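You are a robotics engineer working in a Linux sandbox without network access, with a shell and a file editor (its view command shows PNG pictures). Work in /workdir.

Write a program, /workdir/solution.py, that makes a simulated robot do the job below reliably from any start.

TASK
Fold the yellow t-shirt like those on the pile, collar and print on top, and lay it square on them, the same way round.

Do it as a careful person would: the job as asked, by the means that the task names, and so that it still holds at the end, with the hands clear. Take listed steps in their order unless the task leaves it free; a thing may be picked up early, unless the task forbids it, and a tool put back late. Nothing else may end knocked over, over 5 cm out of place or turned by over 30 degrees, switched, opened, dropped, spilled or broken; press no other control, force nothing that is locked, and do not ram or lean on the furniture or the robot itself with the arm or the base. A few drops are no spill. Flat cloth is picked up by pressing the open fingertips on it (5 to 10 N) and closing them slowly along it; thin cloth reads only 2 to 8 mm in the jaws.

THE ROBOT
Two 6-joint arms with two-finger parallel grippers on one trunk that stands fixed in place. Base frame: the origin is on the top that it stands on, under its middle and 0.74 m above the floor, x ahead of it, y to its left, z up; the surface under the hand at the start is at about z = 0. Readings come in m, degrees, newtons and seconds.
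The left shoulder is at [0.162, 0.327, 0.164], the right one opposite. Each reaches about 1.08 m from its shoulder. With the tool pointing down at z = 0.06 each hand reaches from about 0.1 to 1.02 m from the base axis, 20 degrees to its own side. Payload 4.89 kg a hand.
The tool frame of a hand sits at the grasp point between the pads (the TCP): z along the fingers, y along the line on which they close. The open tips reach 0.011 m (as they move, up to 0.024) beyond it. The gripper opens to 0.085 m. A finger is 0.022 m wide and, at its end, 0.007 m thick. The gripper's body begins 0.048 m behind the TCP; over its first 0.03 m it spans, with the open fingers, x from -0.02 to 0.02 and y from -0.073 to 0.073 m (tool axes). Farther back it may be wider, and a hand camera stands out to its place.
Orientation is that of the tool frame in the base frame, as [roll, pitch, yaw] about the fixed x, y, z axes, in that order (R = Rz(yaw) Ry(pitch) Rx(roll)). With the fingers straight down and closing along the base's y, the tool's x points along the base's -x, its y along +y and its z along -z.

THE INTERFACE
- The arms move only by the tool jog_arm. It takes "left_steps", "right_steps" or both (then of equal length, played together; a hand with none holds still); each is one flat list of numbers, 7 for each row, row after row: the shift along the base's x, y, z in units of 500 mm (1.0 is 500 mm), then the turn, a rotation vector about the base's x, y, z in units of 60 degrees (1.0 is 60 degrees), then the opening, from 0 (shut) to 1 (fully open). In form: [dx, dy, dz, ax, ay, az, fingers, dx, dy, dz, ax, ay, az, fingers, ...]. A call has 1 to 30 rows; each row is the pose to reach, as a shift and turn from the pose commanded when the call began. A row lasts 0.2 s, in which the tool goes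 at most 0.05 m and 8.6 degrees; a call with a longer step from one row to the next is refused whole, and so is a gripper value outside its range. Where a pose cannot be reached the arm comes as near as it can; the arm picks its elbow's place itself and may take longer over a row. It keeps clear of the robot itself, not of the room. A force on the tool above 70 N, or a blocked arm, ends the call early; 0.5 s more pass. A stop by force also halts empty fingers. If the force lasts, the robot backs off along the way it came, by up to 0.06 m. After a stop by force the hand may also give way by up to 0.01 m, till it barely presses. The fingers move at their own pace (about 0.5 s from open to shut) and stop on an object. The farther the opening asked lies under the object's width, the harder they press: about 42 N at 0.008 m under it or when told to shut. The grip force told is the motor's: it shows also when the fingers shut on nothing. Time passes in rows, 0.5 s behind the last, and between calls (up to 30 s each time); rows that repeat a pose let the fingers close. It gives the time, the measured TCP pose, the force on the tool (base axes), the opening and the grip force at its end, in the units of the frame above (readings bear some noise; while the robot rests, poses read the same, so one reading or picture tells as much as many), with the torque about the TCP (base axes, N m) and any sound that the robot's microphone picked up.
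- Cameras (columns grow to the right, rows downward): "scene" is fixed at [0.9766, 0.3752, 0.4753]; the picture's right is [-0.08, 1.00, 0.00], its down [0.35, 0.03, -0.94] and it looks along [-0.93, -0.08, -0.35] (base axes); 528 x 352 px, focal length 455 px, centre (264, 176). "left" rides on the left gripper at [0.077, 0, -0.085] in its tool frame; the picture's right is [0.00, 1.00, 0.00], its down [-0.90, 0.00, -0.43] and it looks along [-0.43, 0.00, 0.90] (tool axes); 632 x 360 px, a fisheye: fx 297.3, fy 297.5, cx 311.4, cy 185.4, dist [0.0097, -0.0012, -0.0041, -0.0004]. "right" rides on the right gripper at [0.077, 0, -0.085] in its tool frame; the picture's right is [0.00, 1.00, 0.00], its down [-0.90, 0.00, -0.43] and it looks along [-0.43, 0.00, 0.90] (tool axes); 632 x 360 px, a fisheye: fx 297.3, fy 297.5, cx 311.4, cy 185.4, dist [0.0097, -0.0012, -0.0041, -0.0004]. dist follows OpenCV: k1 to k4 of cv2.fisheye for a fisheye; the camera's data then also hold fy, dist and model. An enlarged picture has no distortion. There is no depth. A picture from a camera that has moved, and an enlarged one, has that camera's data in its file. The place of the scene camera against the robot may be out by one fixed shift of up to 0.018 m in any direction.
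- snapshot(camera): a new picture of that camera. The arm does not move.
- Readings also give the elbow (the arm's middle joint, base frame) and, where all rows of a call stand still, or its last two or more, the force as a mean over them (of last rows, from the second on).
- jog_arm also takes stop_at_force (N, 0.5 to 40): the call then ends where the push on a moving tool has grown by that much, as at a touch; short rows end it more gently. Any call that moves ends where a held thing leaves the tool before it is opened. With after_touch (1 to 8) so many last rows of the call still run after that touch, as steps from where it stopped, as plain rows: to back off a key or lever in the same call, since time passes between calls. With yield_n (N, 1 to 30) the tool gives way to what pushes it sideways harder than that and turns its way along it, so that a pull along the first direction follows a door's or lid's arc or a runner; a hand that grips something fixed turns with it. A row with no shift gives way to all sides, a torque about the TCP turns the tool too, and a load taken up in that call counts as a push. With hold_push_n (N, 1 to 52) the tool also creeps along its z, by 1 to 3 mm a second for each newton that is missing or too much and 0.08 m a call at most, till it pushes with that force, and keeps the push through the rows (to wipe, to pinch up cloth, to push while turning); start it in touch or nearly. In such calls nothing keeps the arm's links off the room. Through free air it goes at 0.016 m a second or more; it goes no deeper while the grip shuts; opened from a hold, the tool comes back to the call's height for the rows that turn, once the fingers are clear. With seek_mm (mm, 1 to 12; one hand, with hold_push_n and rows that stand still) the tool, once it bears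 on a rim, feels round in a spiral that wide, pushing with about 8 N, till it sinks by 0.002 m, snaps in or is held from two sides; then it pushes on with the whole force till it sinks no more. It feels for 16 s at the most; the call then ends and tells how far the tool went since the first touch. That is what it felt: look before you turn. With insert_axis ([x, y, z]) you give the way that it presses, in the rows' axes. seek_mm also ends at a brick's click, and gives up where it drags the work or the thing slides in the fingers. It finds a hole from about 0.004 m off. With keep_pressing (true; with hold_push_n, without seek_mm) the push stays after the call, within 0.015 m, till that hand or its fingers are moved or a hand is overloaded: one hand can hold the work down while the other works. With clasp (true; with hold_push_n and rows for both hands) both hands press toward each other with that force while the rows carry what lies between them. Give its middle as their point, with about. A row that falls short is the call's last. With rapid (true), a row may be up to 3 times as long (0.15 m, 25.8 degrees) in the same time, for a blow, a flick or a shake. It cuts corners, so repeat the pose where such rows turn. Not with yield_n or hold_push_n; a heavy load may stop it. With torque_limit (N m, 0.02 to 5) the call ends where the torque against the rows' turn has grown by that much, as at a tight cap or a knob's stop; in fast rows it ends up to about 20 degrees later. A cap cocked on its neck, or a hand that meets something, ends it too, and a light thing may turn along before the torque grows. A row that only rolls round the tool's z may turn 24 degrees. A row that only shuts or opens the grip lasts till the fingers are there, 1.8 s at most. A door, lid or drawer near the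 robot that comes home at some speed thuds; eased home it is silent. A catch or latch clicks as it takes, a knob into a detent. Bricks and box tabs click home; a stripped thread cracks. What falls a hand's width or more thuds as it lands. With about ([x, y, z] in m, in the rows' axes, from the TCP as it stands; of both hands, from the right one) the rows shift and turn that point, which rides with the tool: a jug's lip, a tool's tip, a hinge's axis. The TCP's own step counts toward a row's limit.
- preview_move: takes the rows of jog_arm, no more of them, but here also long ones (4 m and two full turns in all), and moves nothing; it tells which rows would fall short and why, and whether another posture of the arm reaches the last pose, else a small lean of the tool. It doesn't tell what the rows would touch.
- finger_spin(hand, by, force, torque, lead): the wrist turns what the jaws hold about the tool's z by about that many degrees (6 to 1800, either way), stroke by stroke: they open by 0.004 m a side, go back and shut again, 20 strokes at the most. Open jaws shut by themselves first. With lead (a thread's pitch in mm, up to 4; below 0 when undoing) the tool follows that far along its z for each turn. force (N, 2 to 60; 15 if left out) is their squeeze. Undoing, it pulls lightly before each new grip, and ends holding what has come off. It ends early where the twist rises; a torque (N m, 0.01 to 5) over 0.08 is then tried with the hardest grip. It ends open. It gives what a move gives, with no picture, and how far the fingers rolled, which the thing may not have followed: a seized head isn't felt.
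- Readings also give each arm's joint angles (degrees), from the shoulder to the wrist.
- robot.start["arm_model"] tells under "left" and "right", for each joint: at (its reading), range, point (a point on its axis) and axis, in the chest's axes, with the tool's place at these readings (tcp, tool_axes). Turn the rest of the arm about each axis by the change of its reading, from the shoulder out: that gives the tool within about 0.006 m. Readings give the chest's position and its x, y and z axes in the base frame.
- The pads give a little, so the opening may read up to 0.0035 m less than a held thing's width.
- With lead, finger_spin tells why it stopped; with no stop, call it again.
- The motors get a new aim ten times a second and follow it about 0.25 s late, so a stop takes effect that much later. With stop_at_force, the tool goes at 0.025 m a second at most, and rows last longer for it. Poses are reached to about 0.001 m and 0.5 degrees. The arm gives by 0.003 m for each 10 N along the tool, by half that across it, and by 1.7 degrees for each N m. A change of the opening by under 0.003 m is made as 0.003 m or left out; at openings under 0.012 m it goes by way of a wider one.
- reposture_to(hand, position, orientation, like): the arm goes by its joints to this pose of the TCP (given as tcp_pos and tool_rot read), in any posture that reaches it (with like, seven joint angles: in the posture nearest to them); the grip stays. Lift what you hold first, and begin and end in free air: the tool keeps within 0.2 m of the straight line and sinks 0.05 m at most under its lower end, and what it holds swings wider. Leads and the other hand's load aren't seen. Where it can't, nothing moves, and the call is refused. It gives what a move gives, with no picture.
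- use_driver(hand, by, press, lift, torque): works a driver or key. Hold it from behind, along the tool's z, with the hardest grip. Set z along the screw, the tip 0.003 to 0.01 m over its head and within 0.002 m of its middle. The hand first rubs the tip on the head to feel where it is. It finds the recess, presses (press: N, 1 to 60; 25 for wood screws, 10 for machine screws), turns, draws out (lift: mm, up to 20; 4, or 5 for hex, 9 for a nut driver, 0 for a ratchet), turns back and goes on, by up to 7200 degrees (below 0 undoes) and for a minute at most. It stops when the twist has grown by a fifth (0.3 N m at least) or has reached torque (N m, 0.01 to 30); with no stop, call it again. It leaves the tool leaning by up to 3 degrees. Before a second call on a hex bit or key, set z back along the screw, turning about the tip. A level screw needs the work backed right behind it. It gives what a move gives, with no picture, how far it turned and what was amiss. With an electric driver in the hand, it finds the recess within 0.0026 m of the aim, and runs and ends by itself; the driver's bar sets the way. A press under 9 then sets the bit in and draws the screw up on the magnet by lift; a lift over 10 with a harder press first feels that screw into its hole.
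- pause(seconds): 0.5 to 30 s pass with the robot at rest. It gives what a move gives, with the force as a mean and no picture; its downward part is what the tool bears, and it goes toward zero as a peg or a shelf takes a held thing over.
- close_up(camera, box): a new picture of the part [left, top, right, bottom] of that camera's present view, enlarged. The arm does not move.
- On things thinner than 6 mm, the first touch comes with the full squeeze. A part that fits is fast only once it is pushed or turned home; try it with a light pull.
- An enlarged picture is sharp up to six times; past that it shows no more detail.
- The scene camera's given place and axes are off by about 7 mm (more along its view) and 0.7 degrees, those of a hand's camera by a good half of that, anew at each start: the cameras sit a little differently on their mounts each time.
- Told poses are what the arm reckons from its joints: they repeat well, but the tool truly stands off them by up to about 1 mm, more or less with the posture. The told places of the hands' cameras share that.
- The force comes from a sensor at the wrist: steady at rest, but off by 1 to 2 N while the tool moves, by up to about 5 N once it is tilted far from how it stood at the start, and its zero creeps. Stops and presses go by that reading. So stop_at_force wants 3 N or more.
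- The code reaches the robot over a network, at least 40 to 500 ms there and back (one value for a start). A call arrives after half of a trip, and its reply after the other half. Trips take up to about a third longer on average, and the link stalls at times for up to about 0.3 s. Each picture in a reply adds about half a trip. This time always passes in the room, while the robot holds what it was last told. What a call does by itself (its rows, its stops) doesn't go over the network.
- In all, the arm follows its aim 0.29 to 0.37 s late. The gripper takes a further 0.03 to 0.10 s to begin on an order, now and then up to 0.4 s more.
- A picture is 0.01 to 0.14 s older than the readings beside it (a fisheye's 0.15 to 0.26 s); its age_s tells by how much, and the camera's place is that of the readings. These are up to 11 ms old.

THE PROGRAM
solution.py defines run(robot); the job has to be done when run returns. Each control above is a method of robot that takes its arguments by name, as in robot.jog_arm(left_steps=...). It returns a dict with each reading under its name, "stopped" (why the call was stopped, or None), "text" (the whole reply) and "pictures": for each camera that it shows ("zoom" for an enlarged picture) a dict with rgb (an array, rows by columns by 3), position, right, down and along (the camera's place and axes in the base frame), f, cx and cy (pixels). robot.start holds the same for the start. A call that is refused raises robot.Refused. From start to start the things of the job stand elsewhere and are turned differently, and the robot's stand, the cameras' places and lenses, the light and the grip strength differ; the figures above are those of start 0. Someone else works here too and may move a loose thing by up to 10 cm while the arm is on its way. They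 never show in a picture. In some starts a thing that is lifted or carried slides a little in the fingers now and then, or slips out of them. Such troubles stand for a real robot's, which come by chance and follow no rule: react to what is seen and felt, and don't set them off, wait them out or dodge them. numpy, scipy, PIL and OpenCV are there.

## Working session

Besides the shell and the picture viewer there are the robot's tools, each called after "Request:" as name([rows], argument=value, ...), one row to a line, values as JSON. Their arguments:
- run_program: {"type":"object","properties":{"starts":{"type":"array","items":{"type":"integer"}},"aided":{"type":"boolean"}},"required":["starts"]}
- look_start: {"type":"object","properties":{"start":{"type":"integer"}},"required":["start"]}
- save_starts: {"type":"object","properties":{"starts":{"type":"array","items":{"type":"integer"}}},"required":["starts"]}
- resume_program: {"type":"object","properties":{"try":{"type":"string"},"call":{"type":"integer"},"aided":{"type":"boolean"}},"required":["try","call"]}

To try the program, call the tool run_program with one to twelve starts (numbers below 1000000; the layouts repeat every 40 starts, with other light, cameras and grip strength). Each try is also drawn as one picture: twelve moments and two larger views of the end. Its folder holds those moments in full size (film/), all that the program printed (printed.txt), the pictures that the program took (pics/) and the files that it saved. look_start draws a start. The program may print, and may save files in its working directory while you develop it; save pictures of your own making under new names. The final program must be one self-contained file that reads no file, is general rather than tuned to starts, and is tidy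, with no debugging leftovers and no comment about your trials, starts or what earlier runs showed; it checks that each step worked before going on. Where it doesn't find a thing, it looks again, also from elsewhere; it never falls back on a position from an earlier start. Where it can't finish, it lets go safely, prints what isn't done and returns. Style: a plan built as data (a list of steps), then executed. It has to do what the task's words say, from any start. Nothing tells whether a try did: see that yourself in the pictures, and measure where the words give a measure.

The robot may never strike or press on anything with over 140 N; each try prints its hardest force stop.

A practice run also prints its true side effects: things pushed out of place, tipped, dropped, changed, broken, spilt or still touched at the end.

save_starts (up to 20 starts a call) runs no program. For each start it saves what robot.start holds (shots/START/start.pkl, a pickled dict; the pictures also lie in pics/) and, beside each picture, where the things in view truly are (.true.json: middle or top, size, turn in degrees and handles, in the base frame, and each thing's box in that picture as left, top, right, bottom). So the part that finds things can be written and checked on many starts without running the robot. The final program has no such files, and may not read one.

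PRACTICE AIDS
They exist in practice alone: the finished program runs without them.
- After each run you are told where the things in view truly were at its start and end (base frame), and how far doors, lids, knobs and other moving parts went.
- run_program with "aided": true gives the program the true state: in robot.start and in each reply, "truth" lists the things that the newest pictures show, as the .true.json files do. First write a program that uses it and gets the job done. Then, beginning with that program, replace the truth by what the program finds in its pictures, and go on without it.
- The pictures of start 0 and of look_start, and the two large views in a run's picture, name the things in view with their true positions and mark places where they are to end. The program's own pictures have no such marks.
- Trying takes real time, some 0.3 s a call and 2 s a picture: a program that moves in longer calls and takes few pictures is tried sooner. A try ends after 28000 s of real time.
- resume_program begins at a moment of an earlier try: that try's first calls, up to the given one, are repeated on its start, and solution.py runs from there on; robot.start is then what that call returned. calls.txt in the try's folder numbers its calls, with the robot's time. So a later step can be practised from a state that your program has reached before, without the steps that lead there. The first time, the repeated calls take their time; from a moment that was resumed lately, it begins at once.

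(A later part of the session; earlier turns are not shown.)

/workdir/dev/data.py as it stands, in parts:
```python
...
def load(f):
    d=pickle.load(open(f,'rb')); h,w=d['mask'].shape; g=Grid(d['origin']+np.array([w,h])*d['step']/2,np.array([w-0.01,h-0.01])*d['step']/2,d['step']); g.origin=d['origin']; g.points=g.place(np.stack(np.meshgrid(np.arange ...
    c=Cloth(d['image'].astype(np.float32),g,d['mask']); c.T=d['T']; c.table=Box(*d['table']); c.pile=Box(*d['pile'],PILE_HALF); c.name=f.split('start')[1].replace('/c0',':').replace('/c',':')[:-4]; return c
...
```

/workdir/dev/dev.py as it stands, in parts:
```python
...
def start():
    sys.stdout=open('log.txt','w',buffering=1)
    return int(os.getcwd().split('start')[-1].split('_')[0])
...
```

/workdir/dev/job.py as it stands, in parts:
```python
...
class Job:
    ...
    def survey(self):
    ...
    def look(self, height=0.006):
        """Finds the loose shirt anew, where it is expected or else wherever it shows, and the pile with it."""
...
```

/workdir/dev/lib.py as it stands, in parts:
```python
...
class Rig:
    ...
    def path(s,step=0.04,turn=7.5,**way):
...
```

```bash
cd /workdir; cat dev/vision.py dev/shirt.py dev/dev.py dev/fake.py dev/data.py dev/logs.sh dev/sheet.py dev/grips.py
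```

```text
import cv2
from scipy import ndimage
from scipy.optimize import least_squares, minimize
from stroke import *

# ---------------------------------------------------------------- pictures
CAMERA_IN_TOOL = np.array([0.077, 0.0, -0.085])
# The blue, purple, green and red dot of the print: place (toward the collar, to its left) and tint against the cloth.
PRINT_DOTS = 0.0215 * heading(np.array([30.0, -30.0, 90.0, -90.0]))
PRINT_TINTS = unit(np.array([[-0.46, 0.87], [0.22, 0.92], [-0.65, -0.38], [0.62, 0.08]]))
PRINT_BEHIND_MIDDLE = 0.020
PILE_HALF = np.array([0.112, 0.091])
PILE_TOP = 0.038


class Grid:
    """A raster on the table: columns run along x, rows along y."""

    def __init__(self, centre, half, step):
        self.step, self.origin = step, np.asarray(centre, float) - half
        columns, rows = np.ceil(2 * np.broadcast_to(half, 2) / step).astype(int)
        self.points = self.place(np.stack(np.meshgrid(np.arange(columns), np.arange(rows)), -1))

    def place(self, pixels):
        return self.origin + self.step * np.asarray(pixels, float)

    def sample(self, image, places):
        column, row = np.moveaxis((places - self.origin) / self.step, -1, 0)
        return ndimage.map_coordinates(np.asarray(image, np.float32), [row, column], order=1, mode="nearest")


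class Box:
    """A rectangle on the table; its first axis has the given bearing."""

    def __init__(self, centre, angle, half):
        self.centre, self.angle, self.half = np.asarray(centre, float), angle, np.asarray(half, float)
        self.axes = np.array([heading(angle), heading(angle + 90)])

    def local(self, places):
        return (places - self.centre) @ self.axes.T

    def place(self, local):
        return self.centre + np.asarray(local, float) @ self.axes

    def outside(self, places):
        """How far places lie outside the box (below zero: inside)."""
        return (abs(self.local(places)) - self.half).max(-1)


class Picture:
    def __init__(self, data, hand):
        self.data, self.hand = data, hand
        self.told_axes = np.stack([data["right"], data["down"], data["along"]], -1)

    def camera(self, mounts):
        """The camera's place and axes, given the shift and turn of each camera on its mount."""
        shift, turn = mounts[self.hand].reshape(2, 3)
        return self.data["position"] + self.told_axes @ shift, self.told_axes @ Rotation.from_rotvec(turn).as_matrix()

    def pixels(self, mounts, places, height):
        position, axes = self.camera(mounts)
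        x, y, z = np.moveaxis((places - position[:2]) @ axes[:2] + (height - position[2]) * axes[2], -1, 0)
        scale = 1 / np.maximum(z, 1e-6)
        if self.data.get("model") == "fisheye":
            off_axis = np.hypot(x, y) + 1e-9
            angle = np.minimum(np.arctan2(off_axis, z), 1.4)
            scale = angle * np.polyval([*self.data["dist"][::-1], 1], angle ** 2) / off_axis
        return np.stack([self.data["cx"] + self.data["f"] * x * scale,
                         self.data["cy"] + self.data.get("fy", self.data["f"]) * y * scale], -1)

    def from_above(self, mounts, grid, height=0.0):
        """The picture drawn on the grid, as if all that it shows lay at this height; black where it shows nothing."""
        pixels = np.clip(self.pixels(mounts, grid.points, height), -9, 9999).astype(np.float32)
        return cv2.remap(self.data["rgb"], pixels, None, cv2.INTER_LINEAR).astype(np.float32)


def blur(image, sigma):
    return cv2.GaussianBlur(np.asarray(image, np.float32), (0, 0), sigma)


def disc(radius):
    return cv2.getStructuringElement(cv2.MORPH_ELLIPSE, (2 * radius + 1,) * 2)


def yellowness(image):
    return (0.4 * image[..., 0] + 0.6 * image[..., 1] - image[..., 2]) * (image[..., 0] > 0.8 * image[..., 1])


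def balanced(image, where):
    """The image with its colours relative to that of the bare table, which fills much of the given part."""
    colours = image[where & (image.min(-1) > 10)][::7]
    colours = colours[colours[:, 2] > 0.55 * np.percentile(colours[:, 2], 85)]
    warmth = colours[:, 1] / colours[:, 2]
    return image / np.median(colours[abs(warmth / np.percentile(warmth, 30) - 1) < 0.04], 0)


def find_table(images, grid):
    """The table top as a box, from the teal line round its rim; None where too little of that line shows."""
    line = 0
    for image in images:
        image = balanced(image, norm(grid.points - (0.22, 0)) < 0.25) + 0.1
        teal = np.minimum(image[..., 1], 1.1 * image[..., 2]) / image[..., 0]
        ridge = cv2.morphologyEx(blur(teal, 0.7), cv2.MORPH_TOPHAT, disc(4))
        line = line + ((ridge > 0.1) & (teal > 1.1) & (image[..., 1] > 0.5))
    places, weights = grid.points[line > 0], np.minimum(line[line > 0], 3) / 3
    edges = np.arange(0.04, 1.3, 0.004)
    angles = np.arange(0, 90, 0.5)[:, None] + [0, 90, 180, 270]
    votes = np.array([np.histogram(places @ way, edges, weights=weights)[0] for way in heading(angles.ravel())])
    votes = ndimage.gaussian_filter1d(votes, 1, axis=-1).reshape(*angles.shape, -1)
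    votes = (votes - ndimage.median_filter(votes, (1, 1, 21))) * grid.step
    best = votes.max(-1).sum(-1).argmax()
    seen = votes[best].max(-1) > 0.1
    if seen.sum() < 2:
        return None
    far = np.where(seen, edges[votes[best].argmax(-1)] + 0.002, np.where(heading(angles[best])[:, 0] < 0.3, 0.6, 0.4))
    middle = (far[:2] - far[2:]) / 2 @ heading(angles[best, :2])
    return Box(middle, angles[best, 0], (far[:2] + far[2:]) / 2)


def find_mounts(pictures, images, grid, table):
    """Each hand camera's true seat on its mount, from where the table's marks show in different pictures."""
    layers, pairs = [], []
    top = table.outside(grid.points) < -0.01
    for image in images:
        image = balanced(image, top)
        grey = blur(image.mean(-1), 0.7) + 0.05
        plain = top & (yellowness(blur(image, 2)) < 0.12) & (abs(np.log(blur(grey, 4))) < 0.45)
        plain = cv2.erode(plain.astype(np.uint8), disc(12))
        layers.append((np.clip(128 + 400 * (grey / blur(grey, 5) - 1), 0, 255).astype(np.uint8), plain))
    for i, j in zip(*np.triu_indices(len(images), 1)):
        marks = cv2.goodFeaturesToTrack(layers[i][0], 60, 0.03, 10, mask=layers[i][1] & layers[j][1])
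        if marks is not None:
            there, found, _ = cv2.calcOpticalFlowPyrLK(layers[i][0], layers[j][0], marks, None, maxLevel=2)
            back = cv2.calcOpticalFlowPyrLK(layers[j][0], layers[i][0], there, None, maxLevel=2)[0]
            good = (found > 0) & (norm(back - marks) < 0.3) & (norm(there - marks) * grid.step < 0.03)
            pairs.append(((i, grid.place(marks[good])), (j, grid.place(there[good]))))

    def corrected(mounts, index, places):
        picture = pictures[index]
        rays = (np.pad(places, ((0, 0), (0, 1))) - picture.data["position"]) @ picture.told_axes
        position, axes = picture.camera(mounts)
        rays = rays @ axes.T
        return position[:2] - rays[:, :2] * position[2] / rays[:, 2:]

    def misfit(values):
        mounts = values.reshape(2, 6) * np.repeat([0.004, 0.007], 3)
        return np.concatenate([values / 2] + [(corrected(mounts, *a) - corrected(mounts, *b)).ravel() / 0.001
                                              for a, b in pairs])
    values = least_squares(misfit, np.zeros(12), loss="soft_l1").x
    fit = least_squares(misfit, values, loss="cauchy")
    find_mounts.info = (len(fit.fun) // 2, np.median(abs(misfit(np.zeros(12)))), np.median(abs(fit.fun)))
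    return fit.x.reshape(2, 6) * np.repeat([0.004, 0.007], 3)


def tints(image, grid):
    """How much each spot stands out from its surroundings in the tint of each dot of the print."""
    logs = np.log(image + 0.1)
    chroma = np.stack([logs[..., 0] - logs[..., 1], logs[..., 2] - logs[..., 1]], -1)
    return np.moveaxis((blur(chroma, 0.003 / grid.step) - blur(chroma, 0.016 / grid.step)) @ PRINT_TINTS.T, -1, 0)


def find_prints(image, grid, where):
    """The prints that show, each as the box that a folded shirt with this print would fill."""
    maps = tints(image, grid)

    def strengths(centre, angle):
        dots = centre[..., None, :] + PRINT_DOTS @ np.stack([heading(angle), heading(angle + 90)], -2)
        return np.stack([grid.sample(maps[k], np.atleast_2d(dots[..., k, :])) for k in range(4)], -1)

    blue = maps[0] * where
    peaks = (blue == ndimage.maximum_filter(blue, int(0.03 / grid.step))) & (blue > 0.1)
    angles, found = np.arange(0, 360, 10.0), []
    for spot in grid.points[peaks][np.argsort(-blue[peaks])[:25]]:
        centres = spot - 0.0215 * heading(angles + 30)
        weakest = strengths(centres, angles).min(-1)
        if weakest.max() > 0.04:
            start = np.append(centres[weakest.argmax()] * 1000, angles[weakest.argmax()])
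            fit = minimize(lambda v: -strengths(v[:2] / 1000, v[2]).sum(), start, method="Nelder-Mead",
                           options={"initial_simplex": start + 3 * np.eye(4, 3), "xatol": 0.1}).x
            if strengths(fit[:2] / 1000, fit[2]).min() > 0.06:
                found.append(Box(fit[:2] / 1000 + PRINT_BEHIND_MIDDLE * heading(fit[2]), wrap(fit[2]), PILE_HALF))
    return found


def cloth_mask(image, grid, table):
    """Where yellow cloth shows, its print included; past the table's rim it must stand out from the floor."""
    image, outside = blur(image, 0.8), table.outside(grid.points)
    yellow = yellowness(image)
    sure = (outside < 0) & (yellow > 0.15)
    if not sure.any():
        return sure
    level, light = np.median(yellow[sure]), np.median(image[sure, 1])
    mask = (yellow > max(0.42 * level, 0.1)) & ((outside < 0) | (outside < 0.1) & (image[..., 1] > 0.65 * light))
    mask = cv2.morphologyEx(mask.astype(np.uint8), cv2.MORPH_OPEN, disc(max(round(0.003 / grid.step), 1)))
    return ndimage.binary_fill_holes(mask)


def find_pile(image, grid, table, last_seen):
    """The top shirt of the pile: a print in the midst of a patch of cloth of a folded shirt's size."""
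    image = balanced(image, table.outside(grid.points) < 0)
    cloth, best, best_fit = cloth_mask(image, grid, table), None, 0.5
    for box in find_prints(image, grid, cloth):
        outside = box.outside(grid.points)
        filled, ringed = cloth[outside < -0.02].mean(), cloth[abs(outside - 0.03) < 0.01].mean()
        near = last_seen is None or norm(box.centre - last_seen.centre) < 0.13 and abs(wrap(box.angle - last_seen.angle)) < 35
        if near and filled > 0.95 and 1 - ringed > best_fit:
            best, best_fit = box, 1 - ringed
    return best


class Cloth:
    """The loose shirt as seen from above: its mask, and its outline in even steps, counter-clockwise."""
    STEP = 0.002

    def __init__(self, image, grid, mask):
        self.image, self.grid, self.mask = image, grid, mask
        self.area, self.centre = mask.sum() * grid.step ** 2, grid.points[mask].mean(0)
        rim = max(cv2.findContours(mask.astype(np.uint8), cv2.RETR_EXTERNAL, cv2.CHAIN_APPROX_NONE)[0], key=len)
        rim = rim if cv2.contourArea(rim, oriented=True) > 0 else rim[::-1]
        rim = ndimage.gaussian_filter1d(grid.place(rim[:, 0]), 2, axis=0, mode="wrap")
        run = np.cumsum(norm(rim - np.roll(rim, 1, 0)))
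        even = np.arange(0, run[-1], self.STEP)
        self.outline = np.stack([np.interp(even, run, rim[:, k], period=run[-1]) for k in (0, 1)], -1)

    def corners(self):
        """The outline's convex corners: their indices, and the bearings in which they point."""
        ahead, behind = (unit(np.roll(self.outline, n, 0) - self.outline) for n in (-15, 15))
        turn = wrap(bearing(ahead) - bearing(-behind))
        index = np.flatnonzero((turn == ndimage.maximum_filter1d(turn, 25, mode="wrap")) & (turn > 30))
        return index, bearing(-behind[index]) + turn[index] / 2 - 90

    def facings(self):
        """The bearing in which the outline faces outward at each of its places."""
        return bearing(np.roll(self.outline, -10, 0) - np.roll(self.outline, 10, 0)) - 90

    def reach(self, frame, axis, levels):
        """The lowest and the highest coordinate of the cloth along an axis of the frame, at levels of the other."""
        local = frame.local(self.outline)
        near = abs(local[:, 1 - axis] - np.reshape(levels, (-1, 1))) < 0.003
        return np.where(near, local[:, axis], np.inf).min(-1), np.where(near, local[:, axis], -np.inf).max(-1)


def find_cloth(image, grid, table, hidden):
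    """The largest patch of yellow cloth on the table, apart from the hidden places; None if there is none."""
    outside = table.outside(grid.points)
    image = balanced(image, outside < 0)
    labels, count = ndimage.label(cloth_mask(image, grid, table) & ~hidden)
    sizes = np.bincount(labels[outside < 0], minlength=count + 2)[1:]
    return Cloth(image, grid, labels == sizes.argmax() + 1) if sizes.max() * grid.step ** 2 > 0.008 else None


def hidden_share(frames, hand, places):
    """The share of places on the table that a hand's camera cannot see in each frame."""
    axes, tcp = tool_axes(frames[..., hand, :]), frames[..., hand, None, :3]
    camera = tcp + (axes @ CAMERA_IN_TOOL)[..., None, :]
    targets = np.pad(places, ((0, 0), (0, 1)))
    x, y, z = np.moveaxis((targets - camera) @ axes, -1, 0)
    down, along = -0.9 * x - 0.43 * z, -0.43 * x + 0.9 * z
    off_axis = np.hypot(y, down)
    column, row = np.degrees(np.arctan2(off_axis, along)) / off_axis * np.array([abs(y), down])
    hidden = (column > 55) | (abs(row) > 33) | (row > 8 - np.maximum(column - 30, 0) / 3) & (column > 15)
    a, b, _ = arm_links(frames)
    for h, links in ((hand, slice(0, 5)), (1 - hand, slice(0, 11))):
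        gaps = segment_gap(camera[..., None, :], targets[:, None], a[..., h, None, links, :], b[..., h, None, links, :])
        hidden |= (gaps < LINK_RADIUS[links] + 0.01).any(-1)
    return hidden.mean(-1)


def viewpoint(places, now):
    """The hand and the frame from which to look at places on the table: all in sight, and from right above."""
    middle, best = (places.min(0) + places.max(0)) / 2, []
    for hand in (0, 1):
        azimuth, frames, slants = bearing(middle - BASES[hand, :2]), [], []
        for back, turn, height, (reach, swing) in product((0, 0.08, 0.16, 0.26, -0.1), range(-90, 91, 30), (0.52, 0.45),
                                                          ((0.3, 40), (0.3, 85), (0.36, 0))):
            frame, yaw = PARKED.copy(), azimuth + turn
            swing *= SIDE[1 - hand]
            frame[1 - hand, [X, Y, YAW]] = [*BASES[1 - hand, :2] + reach * heading(swing), swing]
            pitch = -20 + 90 * back * np.cos(np.radians(turn))
            frame[hand] = [*middle - back * heading(azimuth) + 0.1 * heading(yaw), height, yaw, pitch, 0, 1]
            frames.append(frame)
            slants.append(abs(back) + 0.52 - height)
        frames = np.array(frames)
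        effort = norm(frames[..., :3] - now[:, :3]).max(-1) + abs(frames[..., YAW] - now[:, YAW]).max(-1) / 165
        cost = 20 * hidden_share(frames, hand, places) + 6 * np.array(slants) + 0.5 * effort + 5 * crowding(frames)
        best.append((cost.min(), hand, frames[cost.argmin()]))
    return min(best, key=lambda option: option[0])[1:]
from vision import *

# ---------------------------------------------------------------- the shirt's shape
# Half the width of the flat shirt, by distance from its hem.
PROFILE = np.array([(0, 0.159), (0.08, 0.159), (0.16, 0.159), (0.23, 0.162), (0.26, 0.186), (0.3, 0.197),
                    (0.34, 0.182), (0.38, 0.133), (0.425, 0.05)])
SHIRT_LENGTH, PRINT_FROM_HEM = 0.425, 0.305
PATTERN_GRID = Grid((0.2, 0), np.array([0.4, 0.36]), 0.008)
PATTERN = (abs(PATTERN_GRID.points[..., Y]) < np.interp(PATTERN_GRID.points[..., X], *PROFILE.T, left=-1, right=-1))


class Hem:
    """Two corners of the outline taken for the hem, and how well the cloth then fits a flat shirt."""

    def __init__(self, cloth, corners, facings, prints):
        self.corners, self.facings = corners, facings
        self.width = norm(corners[1] - corners[0])
        self.frame = Box(corners.mean(0), bearing(corners[1] - corners[0]) + 90, (0, 0))
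        self.fit = self.likeness = 0.0
        for shear in np.arange(-0.3, 0.31, 0.06):
            local = PATTERN_GRID.points + PATTERN_GRID.points[..., :1] * (0, shear)
            wrong = abs(cloth.grid.sample(cloth.mask, self.frame.place(local)) - PATTERN)
            weights = np.clip(1.6 - abs(local[..., X]) / 0.25, 0.3, None)
            self.fit = max(self.fit, 1 - wrong.sum() / PATTERN.sum() - 0.2 * abs(shear))
            self.likeness = max(self.likeness, 1 - (wrong * weights).sum() / weights[PATTERN].sum() - 0.2 * abs(shear))
        self.likeness -= abs(self.width - 2 * PROFILE[0, 1])
        for box in prints:
            off = norm(self.frame.local(box.centre) - (PRINT_FROM_HEM, 0)) + abs(wrap(box.angle - self.frame.angle)) / 400
            self.likeness += max(0.25 - 1.3 * off, -0.25)


def find_hems(cloth, prints):
    """Every pair of corners that could be the hem, the likeliest first."""
    index, facings = cloth.corners()
    corners, hems = cloth.outline[index], []
    for i, j in product(range(len(index)), repeat=2):
        chord, arc = norm(corners[j] - corners[i]), (index[j] - index[i]) % len(cloth.outline) * cloth.STEP
        if 0.17 < chord < 0.36 and arc < 1.35 * chord:
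            hems.append(Hem(cloth, corners[[i, j]], facings[[i, j]], prints))
    return sorted(hems, key=lambda hem: -hem.likeness)


def centre_line(cloth, hem):
    """The frame from the middle of the hem toward the middle of the collar, and the shirt's length along it."""
    frame = hem.frame
    for _ in range(2):
        local = frame.local(cloth.grid.points[cloth.mask])
        neck = local[local[:, X] > local[:, X].max() - 0.025]
        collar = frame.place([local[:, X].max(), np.percentile(neck[:, Y], (3, 97)).mean()])
        frame = Box(frame.centre, bearing(collar - frame.centre), (0, 0))
    return frame, norm(collar - frame.centre)
import os,sys,pickle,cv2,numpy as np,time
np.set_printoptions(precision=3,suppress=True,linewidth=200)
N=0; T=None; PILE=None
def start():
    sys.stdout=open('log.txt','w',buffering=1)
    return int(os.getcwd().split('start')[-1].split('_')[0])
def log(*a): print(*[np.round(x,3) if isinstance(x,(float,np.floating)) else x for x in a],flush=True)
def truth(r):
    global T; T=None
    for t in r.get('truth',[]):
        if 'own_corners' in t: T=t
def draw(c,marks=()):
    im=np.clip(c.image*105,0,255).astype(np.uint8); px=lambda p:tuple(((np.array(p[:2])-c.grid.origin)/c.grid.step).astype(int).tolist())
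    for p,col in marks: cv2.circle(im,px(p),7,col,2)
    return np.ascontiguousarray(im.transpose(1,0,2)[::-1,::-1,::-1])
def cloth(job):
    global N; c=job.cloth; N+=1
    pickle.dump(dict(image=c.image.astype(np.float16),origin=c.grid.origin,step=c.grid.step,mask=c.mask,T=T,table=(job.table.centre,job.table.angle,job.table.half),pile=(job.pile.centre,job.pile.angle)),open(f'c{N:02d}.pkl','wb'))
    log('LOOK',N,'t',job.arms.reply['time_s'],'area',c.area,'pile',job.pile.centre,job.pile.angle,T and (T['own_corners'][:2],T['lies_open'],T['top_z']))
    show(c)
def show(c,pts=()):
    m=[(p,(255,0,0)) for p in pts]
    if T: m+=[(p,(0,80,255)) for p in T['own_corners'][:2]]+[(T['neck'],(0,255,0))]
    im=draw(c,m); S=640; h,w=im.shape[:2]; out=np.zeros((max(S,h),max(S,w),3),np.uint8); a,b=(out.shape[0]-h)//2,(out.shape[1]-w)//2; out[a:a+h,b:b+w]=im
    a,b=(out.shape[0]-S)//2,(out.shape[1]-S)//2; cv2.imwrite(f'c{N:02d}.jpg',out[a:a+S,b:b+S])
def pile(job,picture,h):
    global N; N+=1
    from vision import Grid,balanced,PILE_HALF
    g=Grid((0,0),0.16,0.0005); loc=g.points.copy(); g.points=job.pile.place(loc); im=picture.from_above(job.mounts,g,h)
    im=np.clip(balanced(im,np.ones(im.shape[:2],bool))*105,0,255).astype(np.uint8)
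    pickle.dump(dict(data=picture.data,hand=picture.hand,mounts=job.mounts,T=T,pile=(job.pile.centre,job.pile.angle),table=(job.table.centre,job.table.angle,job.table.half)),open(f'p{N:02d}.pkl','wb'))
    a=((0.16-np.array([0.1145,0.0945]))/0.0005).astype(int); cv2.rectangle(im,tuple(a.tolist()),tuple((640-a).tolist()),(255,0,0),1)
    cv2.imwrite(f'c{N:02d}.jpg',np.ascontiguousarray(im.transpose(1,0,2)[::-1,::-1,::-1])); log('PILE',N,job.pile.centre,job.pile.angle,T and {k:v for k,v in T.items() if k in('size','centre','yaw','top_z','lies_open')})
# offline dry run of the planners with real pictures
import pickle,time,sys,os
from data import *
class A:
    def __init__(s): s.frame=SURVEY[-1].copy(); s.worst=1; s.t=0; s.trail=[]
    def move(s,fr,step=0.048,**k):
        r=rows_through([s.frame,*fr],step); c=clearance(r).min(); s.worst=min(s.worst,c); s.frame=r[-1]; s.t+=len(r)*0.2+0.7
    def play(s,r,**k): s.frame=r[-1]; return True
    def resync(s): pass
    def read(s,h,n): return 0.003 if 'width' in n else 30
dev.show=lambda *a:None; dev.pile=lambda *a:None
if __name__=='__main__':
    cs=list(each('022_start41/c0[1257].pkl')); cs=[cs[0],cs[1],cs[3],cs[2],cs[3]]+[cs[3]]*9
    j=Job.__new__(Job); j.arms=A(); j.random=np.random.default_rng(0); j.table,j.pile=cs[0].table,cs[0].pile; t=time.time(); j.site=Site(j.table,j.pile); print(time.time()-t,j.site.best_angle)
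    def look(h=0): j.cloth=cs.pop(0); return j.cloth
    j.look=look; j.look_at_pile=lambda:None; j.note_pile=lambda p:None
    j.flatten(); j.fold_side(1); j.fold_side(-1); j.fold_in_half(); j.stack(); print(j.arms.worst,j.arms.t,time.time()-t)
import glob,pickle
from job import *
def load(f):
    d=pickle.load(open(f,'rb')); h,w=d['mask'].shape; g=Grid(d['origin']+np.array([w,h])*d['step']/2,np.array([w-0.01,h-0.01])*d['step']/2,d['step']); g.origin=d['origin']; g.points=g.place(np.stack(np.meshgrid(np.arange(w),np.arange(h)),-1))
    c=Cloth(d['image'].astype(np.float32),g,d['mask']); c.T=d['T']; c.table=Box(*d['table']); c.pile=Box(*d['pile'],PILE_HALF); c.name=f.split('start')[1].replace('/c0',':').replace('/c',':')[:-4]; return c
def each(*pats):
    for p in pats:
        for f in sorted(glob.glob('/workdir/runs/'+p)): yield load(f)
def tile(c,w,marks=(),text='',lines=(),S=600):
    im=np.clip(c.image*105,0,255).astype(np.uint8); px=lambda p:((np.array(p)[...,:2]-c.grid.origin)/c.grid.step).astype(np.int32)
    for p,col in marks: cv2.circle(im,tuple(px(p).tolist()),8,col,3)
    for p,col in lines: cv2.polylines(im,[px(p)],True,col,2)
    m=(c.outline.min(0)+c.outline.max(0))/2; o=px(m)-S//2; im=cv2.warpAffine(im,np.float32([[1,0,-o[0]],[0,1,-o[1]]]),(S,S))
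    im=cv2.resize(np.ascontiguousarray(im.transpose(1,0,2)[::-1,::-1,::-1]),(w,w),interpolation=cv2.INTER_AREA); cv2.putText(im,c.name+' '+text,(2,12),0,0.42,(255,255,255),1); return im
def sheet(ims,n):
    ims=ims+[ims[0]*0]*(-len(ims)%n); cv2.imwrite('/workdir/dev/v.png',np.vstack([np.hstack(ims[i:i+n]) for i in range(0,len(ims),n)]))
#!/bin/bash
# compact logs of a run: logs.sh RUN [starts...]
r=$1; shift; for k in ${@:-$(ls -d /workdir/runs/${r}_* | sed 's/.*start//')}; do echo "== $k: $(grep -v '^  \[' /workdir/runs/${r}_start$k/log.txt | sed 's/np.float64//g' | awk '/^LOOK/{printf " |%s ", $2; next} /^hems/{gsub(/[()]/,"");printf "%s%s%s %s ", $2,$3,$4,($NF=="True"?"up":""); next} /^span/{printf "s%s ", $2; next} /^lay/{sub(/.*\] /,"");printf "lay%d%s c%.1f ",$1,($3=="True"?"F":""),$5; next} /^pick/{printf "%s ",$2; next} /^side|^half|^fold |^  File|^    |^Trace|^survey/{next} {printf "%s; ",$0}')"; done
import sys,glob,cv2,numpy as np
run=sys.argv[1]; w=int(sys.argv[2]); ks=sys.argv[3:]
rows=[]
for k in ks:
    fs=sorted(glob.glob(f'/workdir/runs/{run}_start{k}/c[0-9][0-9].jpg')); ims=[cv2.resize(cv2.imread(f),(w,w),interpolation=cv2.INTER_AREA) for f in fs]
    for i,im in enumerate(ims): cv2.putText(im,f'{k}:{i+1}',(3,14),0,0.5,(255,255,255),1)
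    rows.append(ims)
n=min(max(map(len,rows)),1920//w); out=[]
for r in rows:
    for i in range(0,max(len(r),1),n): out.append(np.hstack(r[i:i+n]+[np.zeros((w,w,3),np.uint8)]*(n-len(r[i:i+n]))))
cv2.imwrite('/workdir/dev/v.png',np.vstack(out))
import re,glob,sys
for f in sorted(glob.glob(f'/workdir/runs/{sys.argv[1]}_*/log.txt')):
    L=[l for l in open(f).read().split('\n')]; out=[]; prev=None
    g=lambda s:[tuple(map(float,x)) for x in re.findall(r'([-\d.]+)\] F\[[^,]*,[^,]*, ([-\d.]+)\] w([\d.]+) g([\d.]+)',s)]
    for l in L:
        a=g(l)
        if len(a)==2:
            low=a[0][0]<0.036 and a[0][2]<0.012
            if low and prev and (prev[0][2]>0.02 or prev[0][0]<0.036): out.append(('' if prev[0][2]>0.02 else '>')+','.join(f"{x[2]*1000:.1f}/{x[3]:.0f}" for x in a))
            prev=a
    print(f.split('start')[1][:3],' '.join(o for i,o in enumerate(out) if '>' in o or i+1<len(out) and '>' in out[i+1]),'n',sum('>' not in o for o in out))
```

```bash
cd /workdir; ls runs | tail -30; ls runs/023_start48; bash dev/logs.sh 023 48 94
```

```text
021_start24
021_start25
021_start28
021_start30
021_start7
021_start9
022_start131
022_start132
022_start133
022_start134
022_start41
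022_start43
022_start44
022_start46
022_start87
022_start88
022_start89
022_start90
023_start45
023_start47
023_start48
023_start49
023_start50
023_start51
023_start92
023_start93
023_start94
023_start95
023_start96
023_start97
c01.jpg
c01.pkl
c02.jpg
c02.pkl
c03.jpg
c03.pkl
c04.jpg
c04.pkl
c05.jpg
c05.pkl
c06.jpg
c06.pkl
c07.jpg
c07.pkl
c08.jpg
c08.pkl
c09.jpg
c09.pkl
c10.jpg
c11.jpg
calls.txt
film
film.png
log.txt
p10.pkl
p11.pkl
pics
printed.txt
solution.py
== 48:  |1 [0.19,0.18,0.193,  corners s0.289 lay172F c4.0  |2 [0.8,0.9,0.191, up hem s0.206 lay165F c9.9  |3 [0.73,0.71,0.261,  hem s0.31 lay-7 c9.6  |4 [0.86,0.79,0.237,  shoulders s0.436 lay-90F c17.7  |5 [0.79,1.12,0.304, up hem s0.288 lay-7F c10.0  |6 [0.92,0.92,0.308,  foldcost 2.883 0.432 -0.767;  |7  |8  |9 PILE 10 [0.341 0.261] 156.342 {'centre': [0.463, -0.066, 0.014], 'top_z': 0.047, 'lies_open': 0.29}; stack 0.72 0.018 0.0; PILE 11 [0.341 0.261] 156.342 {'centre': [0.357, 0.254, 0.057], 'top_z': 0.089, 'lies_open': 0.33}; 
== 94:  |1 [0.21,0.24,0.217,  corners s0.291 lay-15 c5.2 BLOCKED stopped in row 8 (right hand): the arm was blocked (upper arm on something outside); the commanded pose is now the measured one;  |2 [0.86,0.84,0.265,  hem s0.286 lay-180 c8.3  |3 [0.95,0.95,0.293,  shoulders s0.381 lay-120F c9.5  |4 [0.82,1.09,0.306, up hem s0.288 lay-7F c7.8  |5 [0.91,0.91,0.302,  foldcost 3.735 0.435 2.425;  |6  |7  |8 PILE 9 [0.344 0.27 ] 148.063 {'centre': [0.447, -0.051, 0.013], 'top_z': 0.039, 'lies_open': 0.28}; stack 0.141 0.012 0.0; PILE 10 [0.344 0.27 ] 148.063 {'centre': [0.357, 0.261, 0.058], 'top_z': 0.084, 'lies_open': 0.31}; 
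```

```bash
cd /workdir; python3 dev/sheet.py 023 240 48 94 45 92; bash dev/logs.sh 023 45 92 95 96
```

```text
== 45:  |1 [0.19,0.17,0.192,  corners s0.28 lay90 c7.8  |2 [0.76,0.79,0.285,  hem s0.295 lay172 c9.2  |3 [0.92,0.92,0.306,  shoulders s0.323 lay157F c10.1  |4 [0.88,1.12,0.306, up hem s0.288 lay-135F c13.2  |5 [0.94,0.95,0.318,  foldcost 7.665 0.432 2.434; hem s0.288 lay172 c9.2  |6 [0.93,0.93,0.313,  foldcost 6.415 0.433 -0.386; hem s0.288 lay172 c9.2  |7 [0.93,0.94,0.323,  shoulders s0.358 lay-180F c9.4  |8 [0.91,1.18,0.316, up hem s0.288 lay172F c12.9 job.Setback: the shirt does not lie flat; 
== 92:  |1 [0.23,0.27,0.217,  corners s0.284 lay-7 c4.3  |2 [0.9,0.91,0.288,  hem s0.292 lay-180 c10.8  |3 [0.92,0.92,0.303,  shoulders s0.398 lay-82F c10.4  |4 [0.42,0.62,0.299,  hem s0.288 lay-15 c3.8  |5 [0.94,1.19,0.307, up foldcost 2.435 0.428 -1.821; hem s0.288 lay-180F c14.5  |6 [0.92,0.95,0.319,  foldcost 7.689 0.416 1.697; hem s0.288 lay-180 c10.9  |7 [0.91,0.93,0.312,  shoulders s0.438 lay-75F c10.5  |8 [0.72,0.86,0.305,  hem s0.288 lay-180 c10.9 job.Setback: the shirt does not lie flat; 
== 95:  |1 [0.18,0.17,0.191,  corners s0.267 lay165 c0.7  |2 [0.7,0.79,0.295,  hem s0.288 lay-7 c3.6  |3 [0.94,1.18,0.314, up shoulders s0.369 lay157 c6.2  |4 [0.7,0.86,0.313,  hem s0.288 lay-7 c3.6  |5 [0.93,1.17,0.316, up foldcost 0.66 0.428 -0.351; hem s0.288 lay-180F c9.0  |6 [0.9,0.94,0.311,  shoulders s0.504 lay45 c7.5  |7 [0.74,0.88,0.318,  hem s0.288 lay-172 c7.9  |8 [0.92,0.92,0.316,  foldcost 6.73 0.435 0.496; hem s0.288 lay-172 c7.9 job.Setback: the shirt does not lie flat; 
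== 96:  |1 [0.19,0.18,0.193,  corners s0.287 lay-7 c4.9  |2 [0.83,0.76,0.23,  hem s0.283 lay-180 c9.6  |3 [0.94,0.92,0.287,  shoulders hem s0.287 lay-180 c9.6  |4 [0.89,0.89,0.299,  shoulders BLOCKED a hand fell short;  |5 [0.89,0.89,0.3,  shoulders s0.354 lay-127F c9.1  |6 [0.86,1.1,0.309, up hem corners corners s0.47 lay30 c1.7  |7 [0.6,0.53,0.303, up corners s0.52 lay30F c2.8  |8 [0.58,0.6,0.299,  corners BLOCKED a grip lost the cloth; job.Setback: the shirt does not lie flat; 
```

View /workdir/dev/v.png

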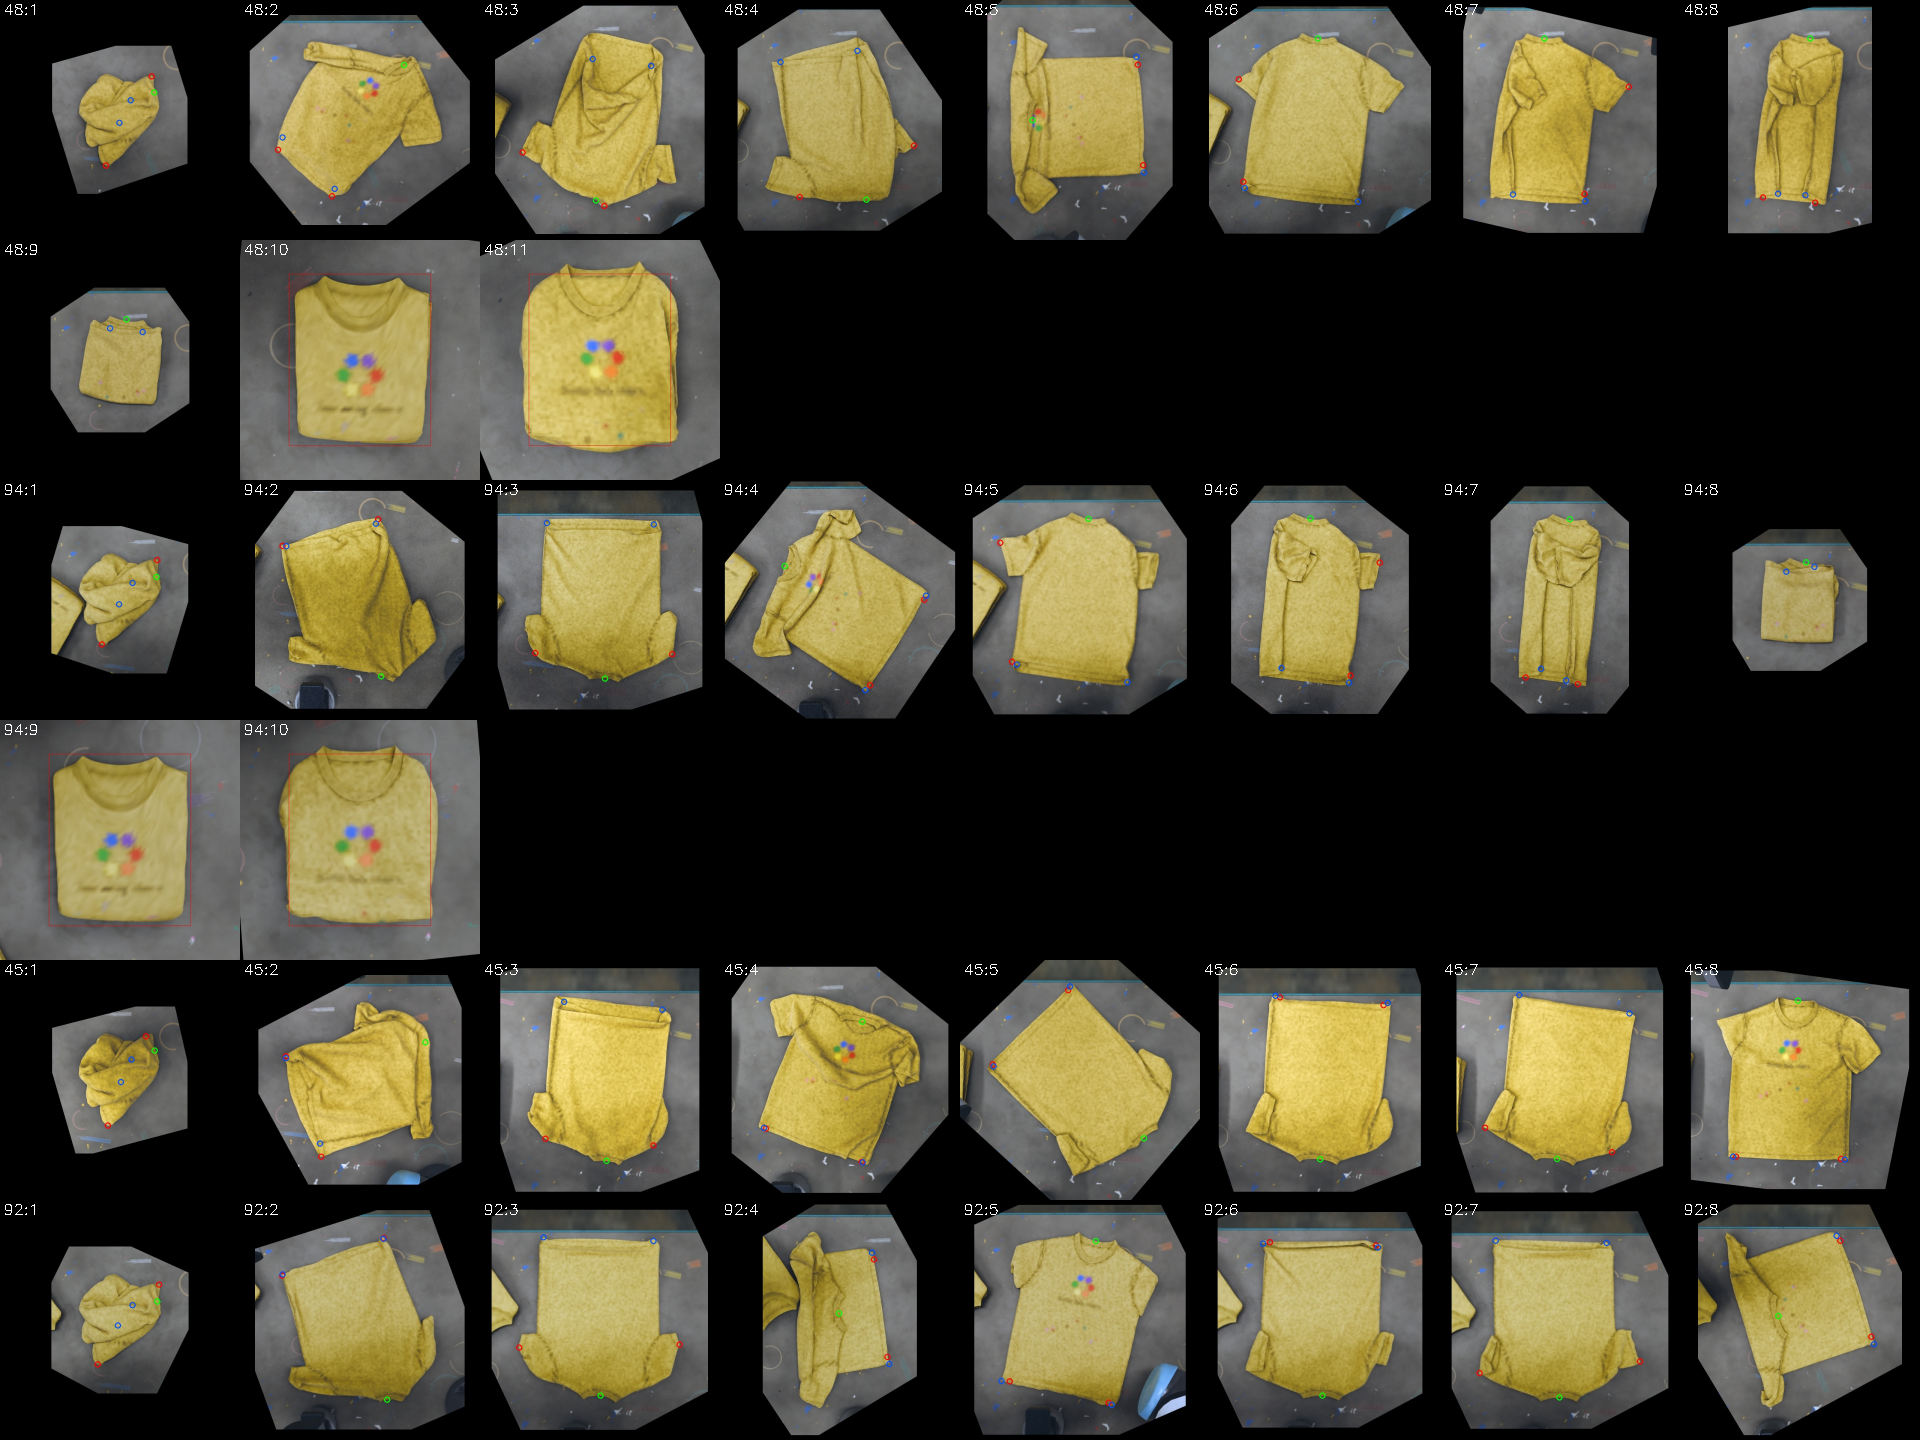

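View /workdir/runs/023_start48/film.png

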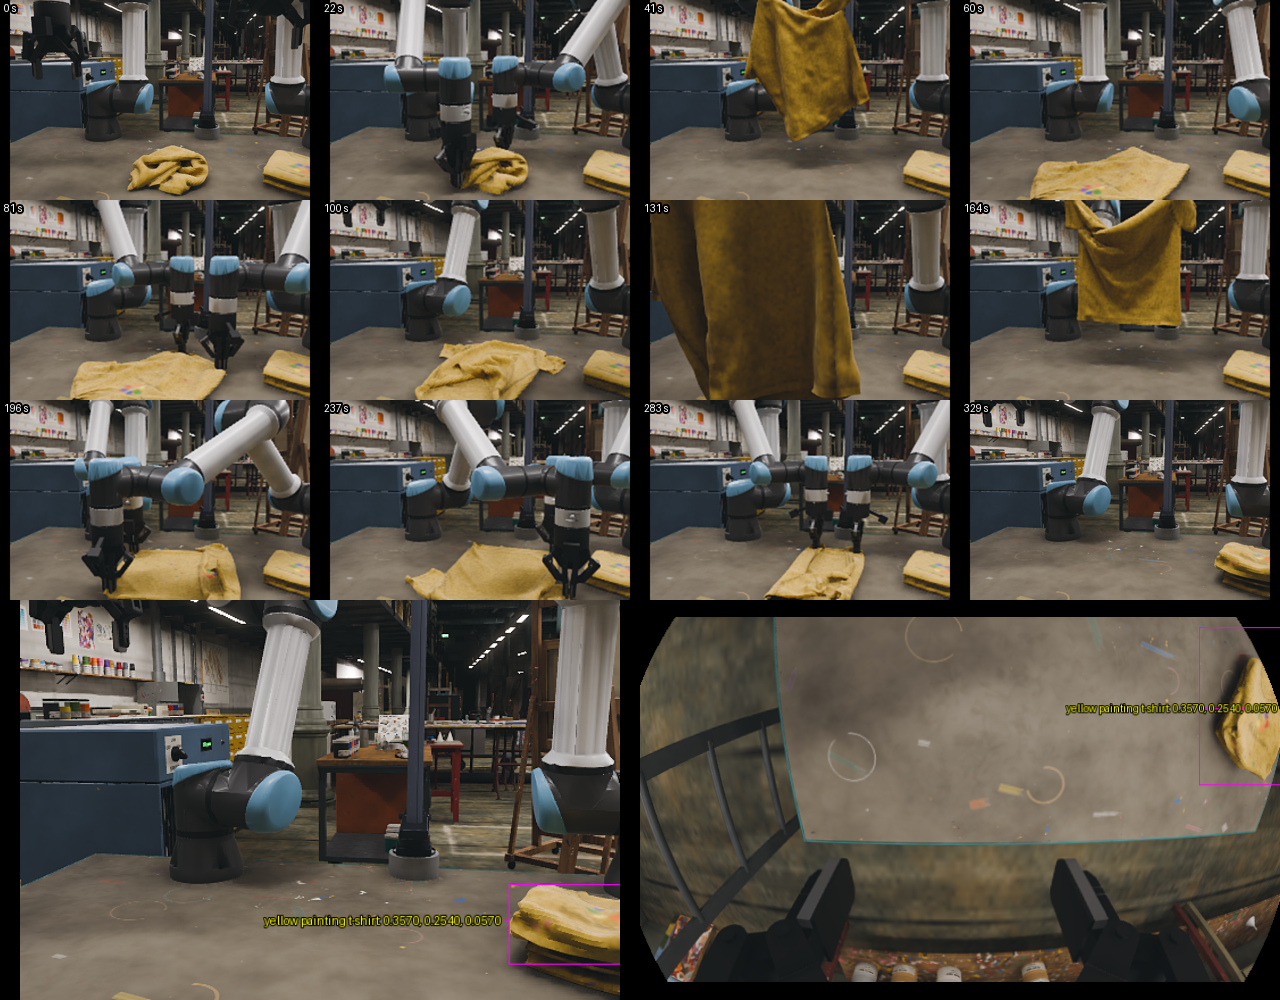

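```bash
cd /workdir/dev; ls ../runs/021_start2; python3 -c "
import pickle
d=pickle.load(open('../runs/021_start2/survey.pkl','rb')); print(type(d), d.keys() if isinstance(d,dict) else len(d))
d=pickle.load(open('../runs/021_start2/cal.pkl','rb')); print(d)
"; cat t8.py; ls ../shots | tr '\n' ' '; ls ../shots/31 ../shots/31/pics; head -c 1500 ../shots/31/pics/*scene.true.json
```

```text
cal.pkl
calls.txt
film
film.png
log.txt
pics
printed.txt
solution.py
survey.pkl
<class 'tuple'> 2
(array([[-0.0009658 , -0.00151088,  0.00866923, -0.01048517, -0.00338161,
         0.00182747],
       [ 0.0023614 , -0.00310459, -0.0006644 , -0.00914479, -0.00288982,
        -0.00127763]]), <vision.Box object at 0x7f09b8c867b0>)
from vision import *
import pickle,truth
G=Grid((0.3,0),np.array([0.4,0.6]),0.0025); out=[]
for k in (21,9,28,2,23):
    d=f'/workdir/runs/021_start{k}'; P,T=pickle.load(open(d+'/survey.pkl','rb')); P=[Picture(p,i%2) for i,p in enumerate(P)]; M,tb=pickle.load(open(d+'/cal.pkl','rb')); row=[]
    for q in P[::2]+P[5:]:
        top=tb.outside(G.points)<0; im=balanced(q.from_above(M,G,0.02),top); cl=cloth_mask(im,G,tb.outside(G.points)<0.03)
        v=np.clip(yellowness(im)*400+60,0,255).astype(np.uint8); v=np.dstack([v]*3); cv2.drawContours(v,cv2.findContours(cl.astype(np.uint8),0,1)[0],-1,(0,0,255),1); row.append(v.transpose(1,0,2)[::-1,::-1])
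    out.append(np.hstack(row))
cv2.imwrite('v.png',cv2.resize(np.vstack(out),None,fx=0.75,fy=0.75,interpolation=cv2.INTER_AREA))
0 1 10 11 12 13 14 15 16 17 18 19 2 20 21 22 23 24 25 26 27 28 29 3 30 31 32 33 34 35 36 37 38 39 4 5 6 7 8 9 ../shots/31:
pics
start.pkl

../shots/31/pics:
000_left.json
000_left.png
000_left.true.json
000_right.json
000_right.png
000_right.true.json
000_scene.json
000_scene.png
000_scene.true.json
{"time_s": 0.0, "things": [{"name": "yellow painting t-shirt", "centre": [0.32, -0.073, 0.026], "corners": [[0.191, -0.036, 0.007], [0.34, -0.186, 0.008], [0.436, -0.054, 0.005], [0.341, 0.026, 0.031]], "top_z": 0.073, "own_corners": [[0.301, -0.075, 0.001], [0.358, -0.111, 0.001], [0.394, -0.133, 0.005], [0.228, -0.037, 0.001]], "lies_open": 0.24, "neck": [0.373, -0.175, 0.001], "box": [212, 223, 300, 281]}, {"name": "folded yellow t-shirt", "centre": [0.26, 0.266, 0.031], "size": [0.189, 0.229, 0.021], "yaw": 105.0, "tilt": 0, "foot_top_z": [0.021, 0.042], "box": [330, 207, 428, 247]}, {"name": "folded yellow t-shirt", "centre": [0.258, 0.268, 0.01], "size": [0.189, 0.229, 0.021], "yaw": 103.0, "tilt": 0, "foot_top_z": [-0.002, 0.022], "box": [333, 223, 430, 255]}]}
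```

```bash
cd /workdir; cp solution.py dev/driver_full.py; cat > solution.py <<'E'
import sys,os,traceback,pickle; sys.path.insert(0,'/workdir/dev')
from job import *
def run(robot):
    k=dev.start()
    try:
        j=Job(robot); j.survey(); j.look()
    except Exception: traceback.print_exc(file=sys.stdout)
E
```

```text
(no output)
```

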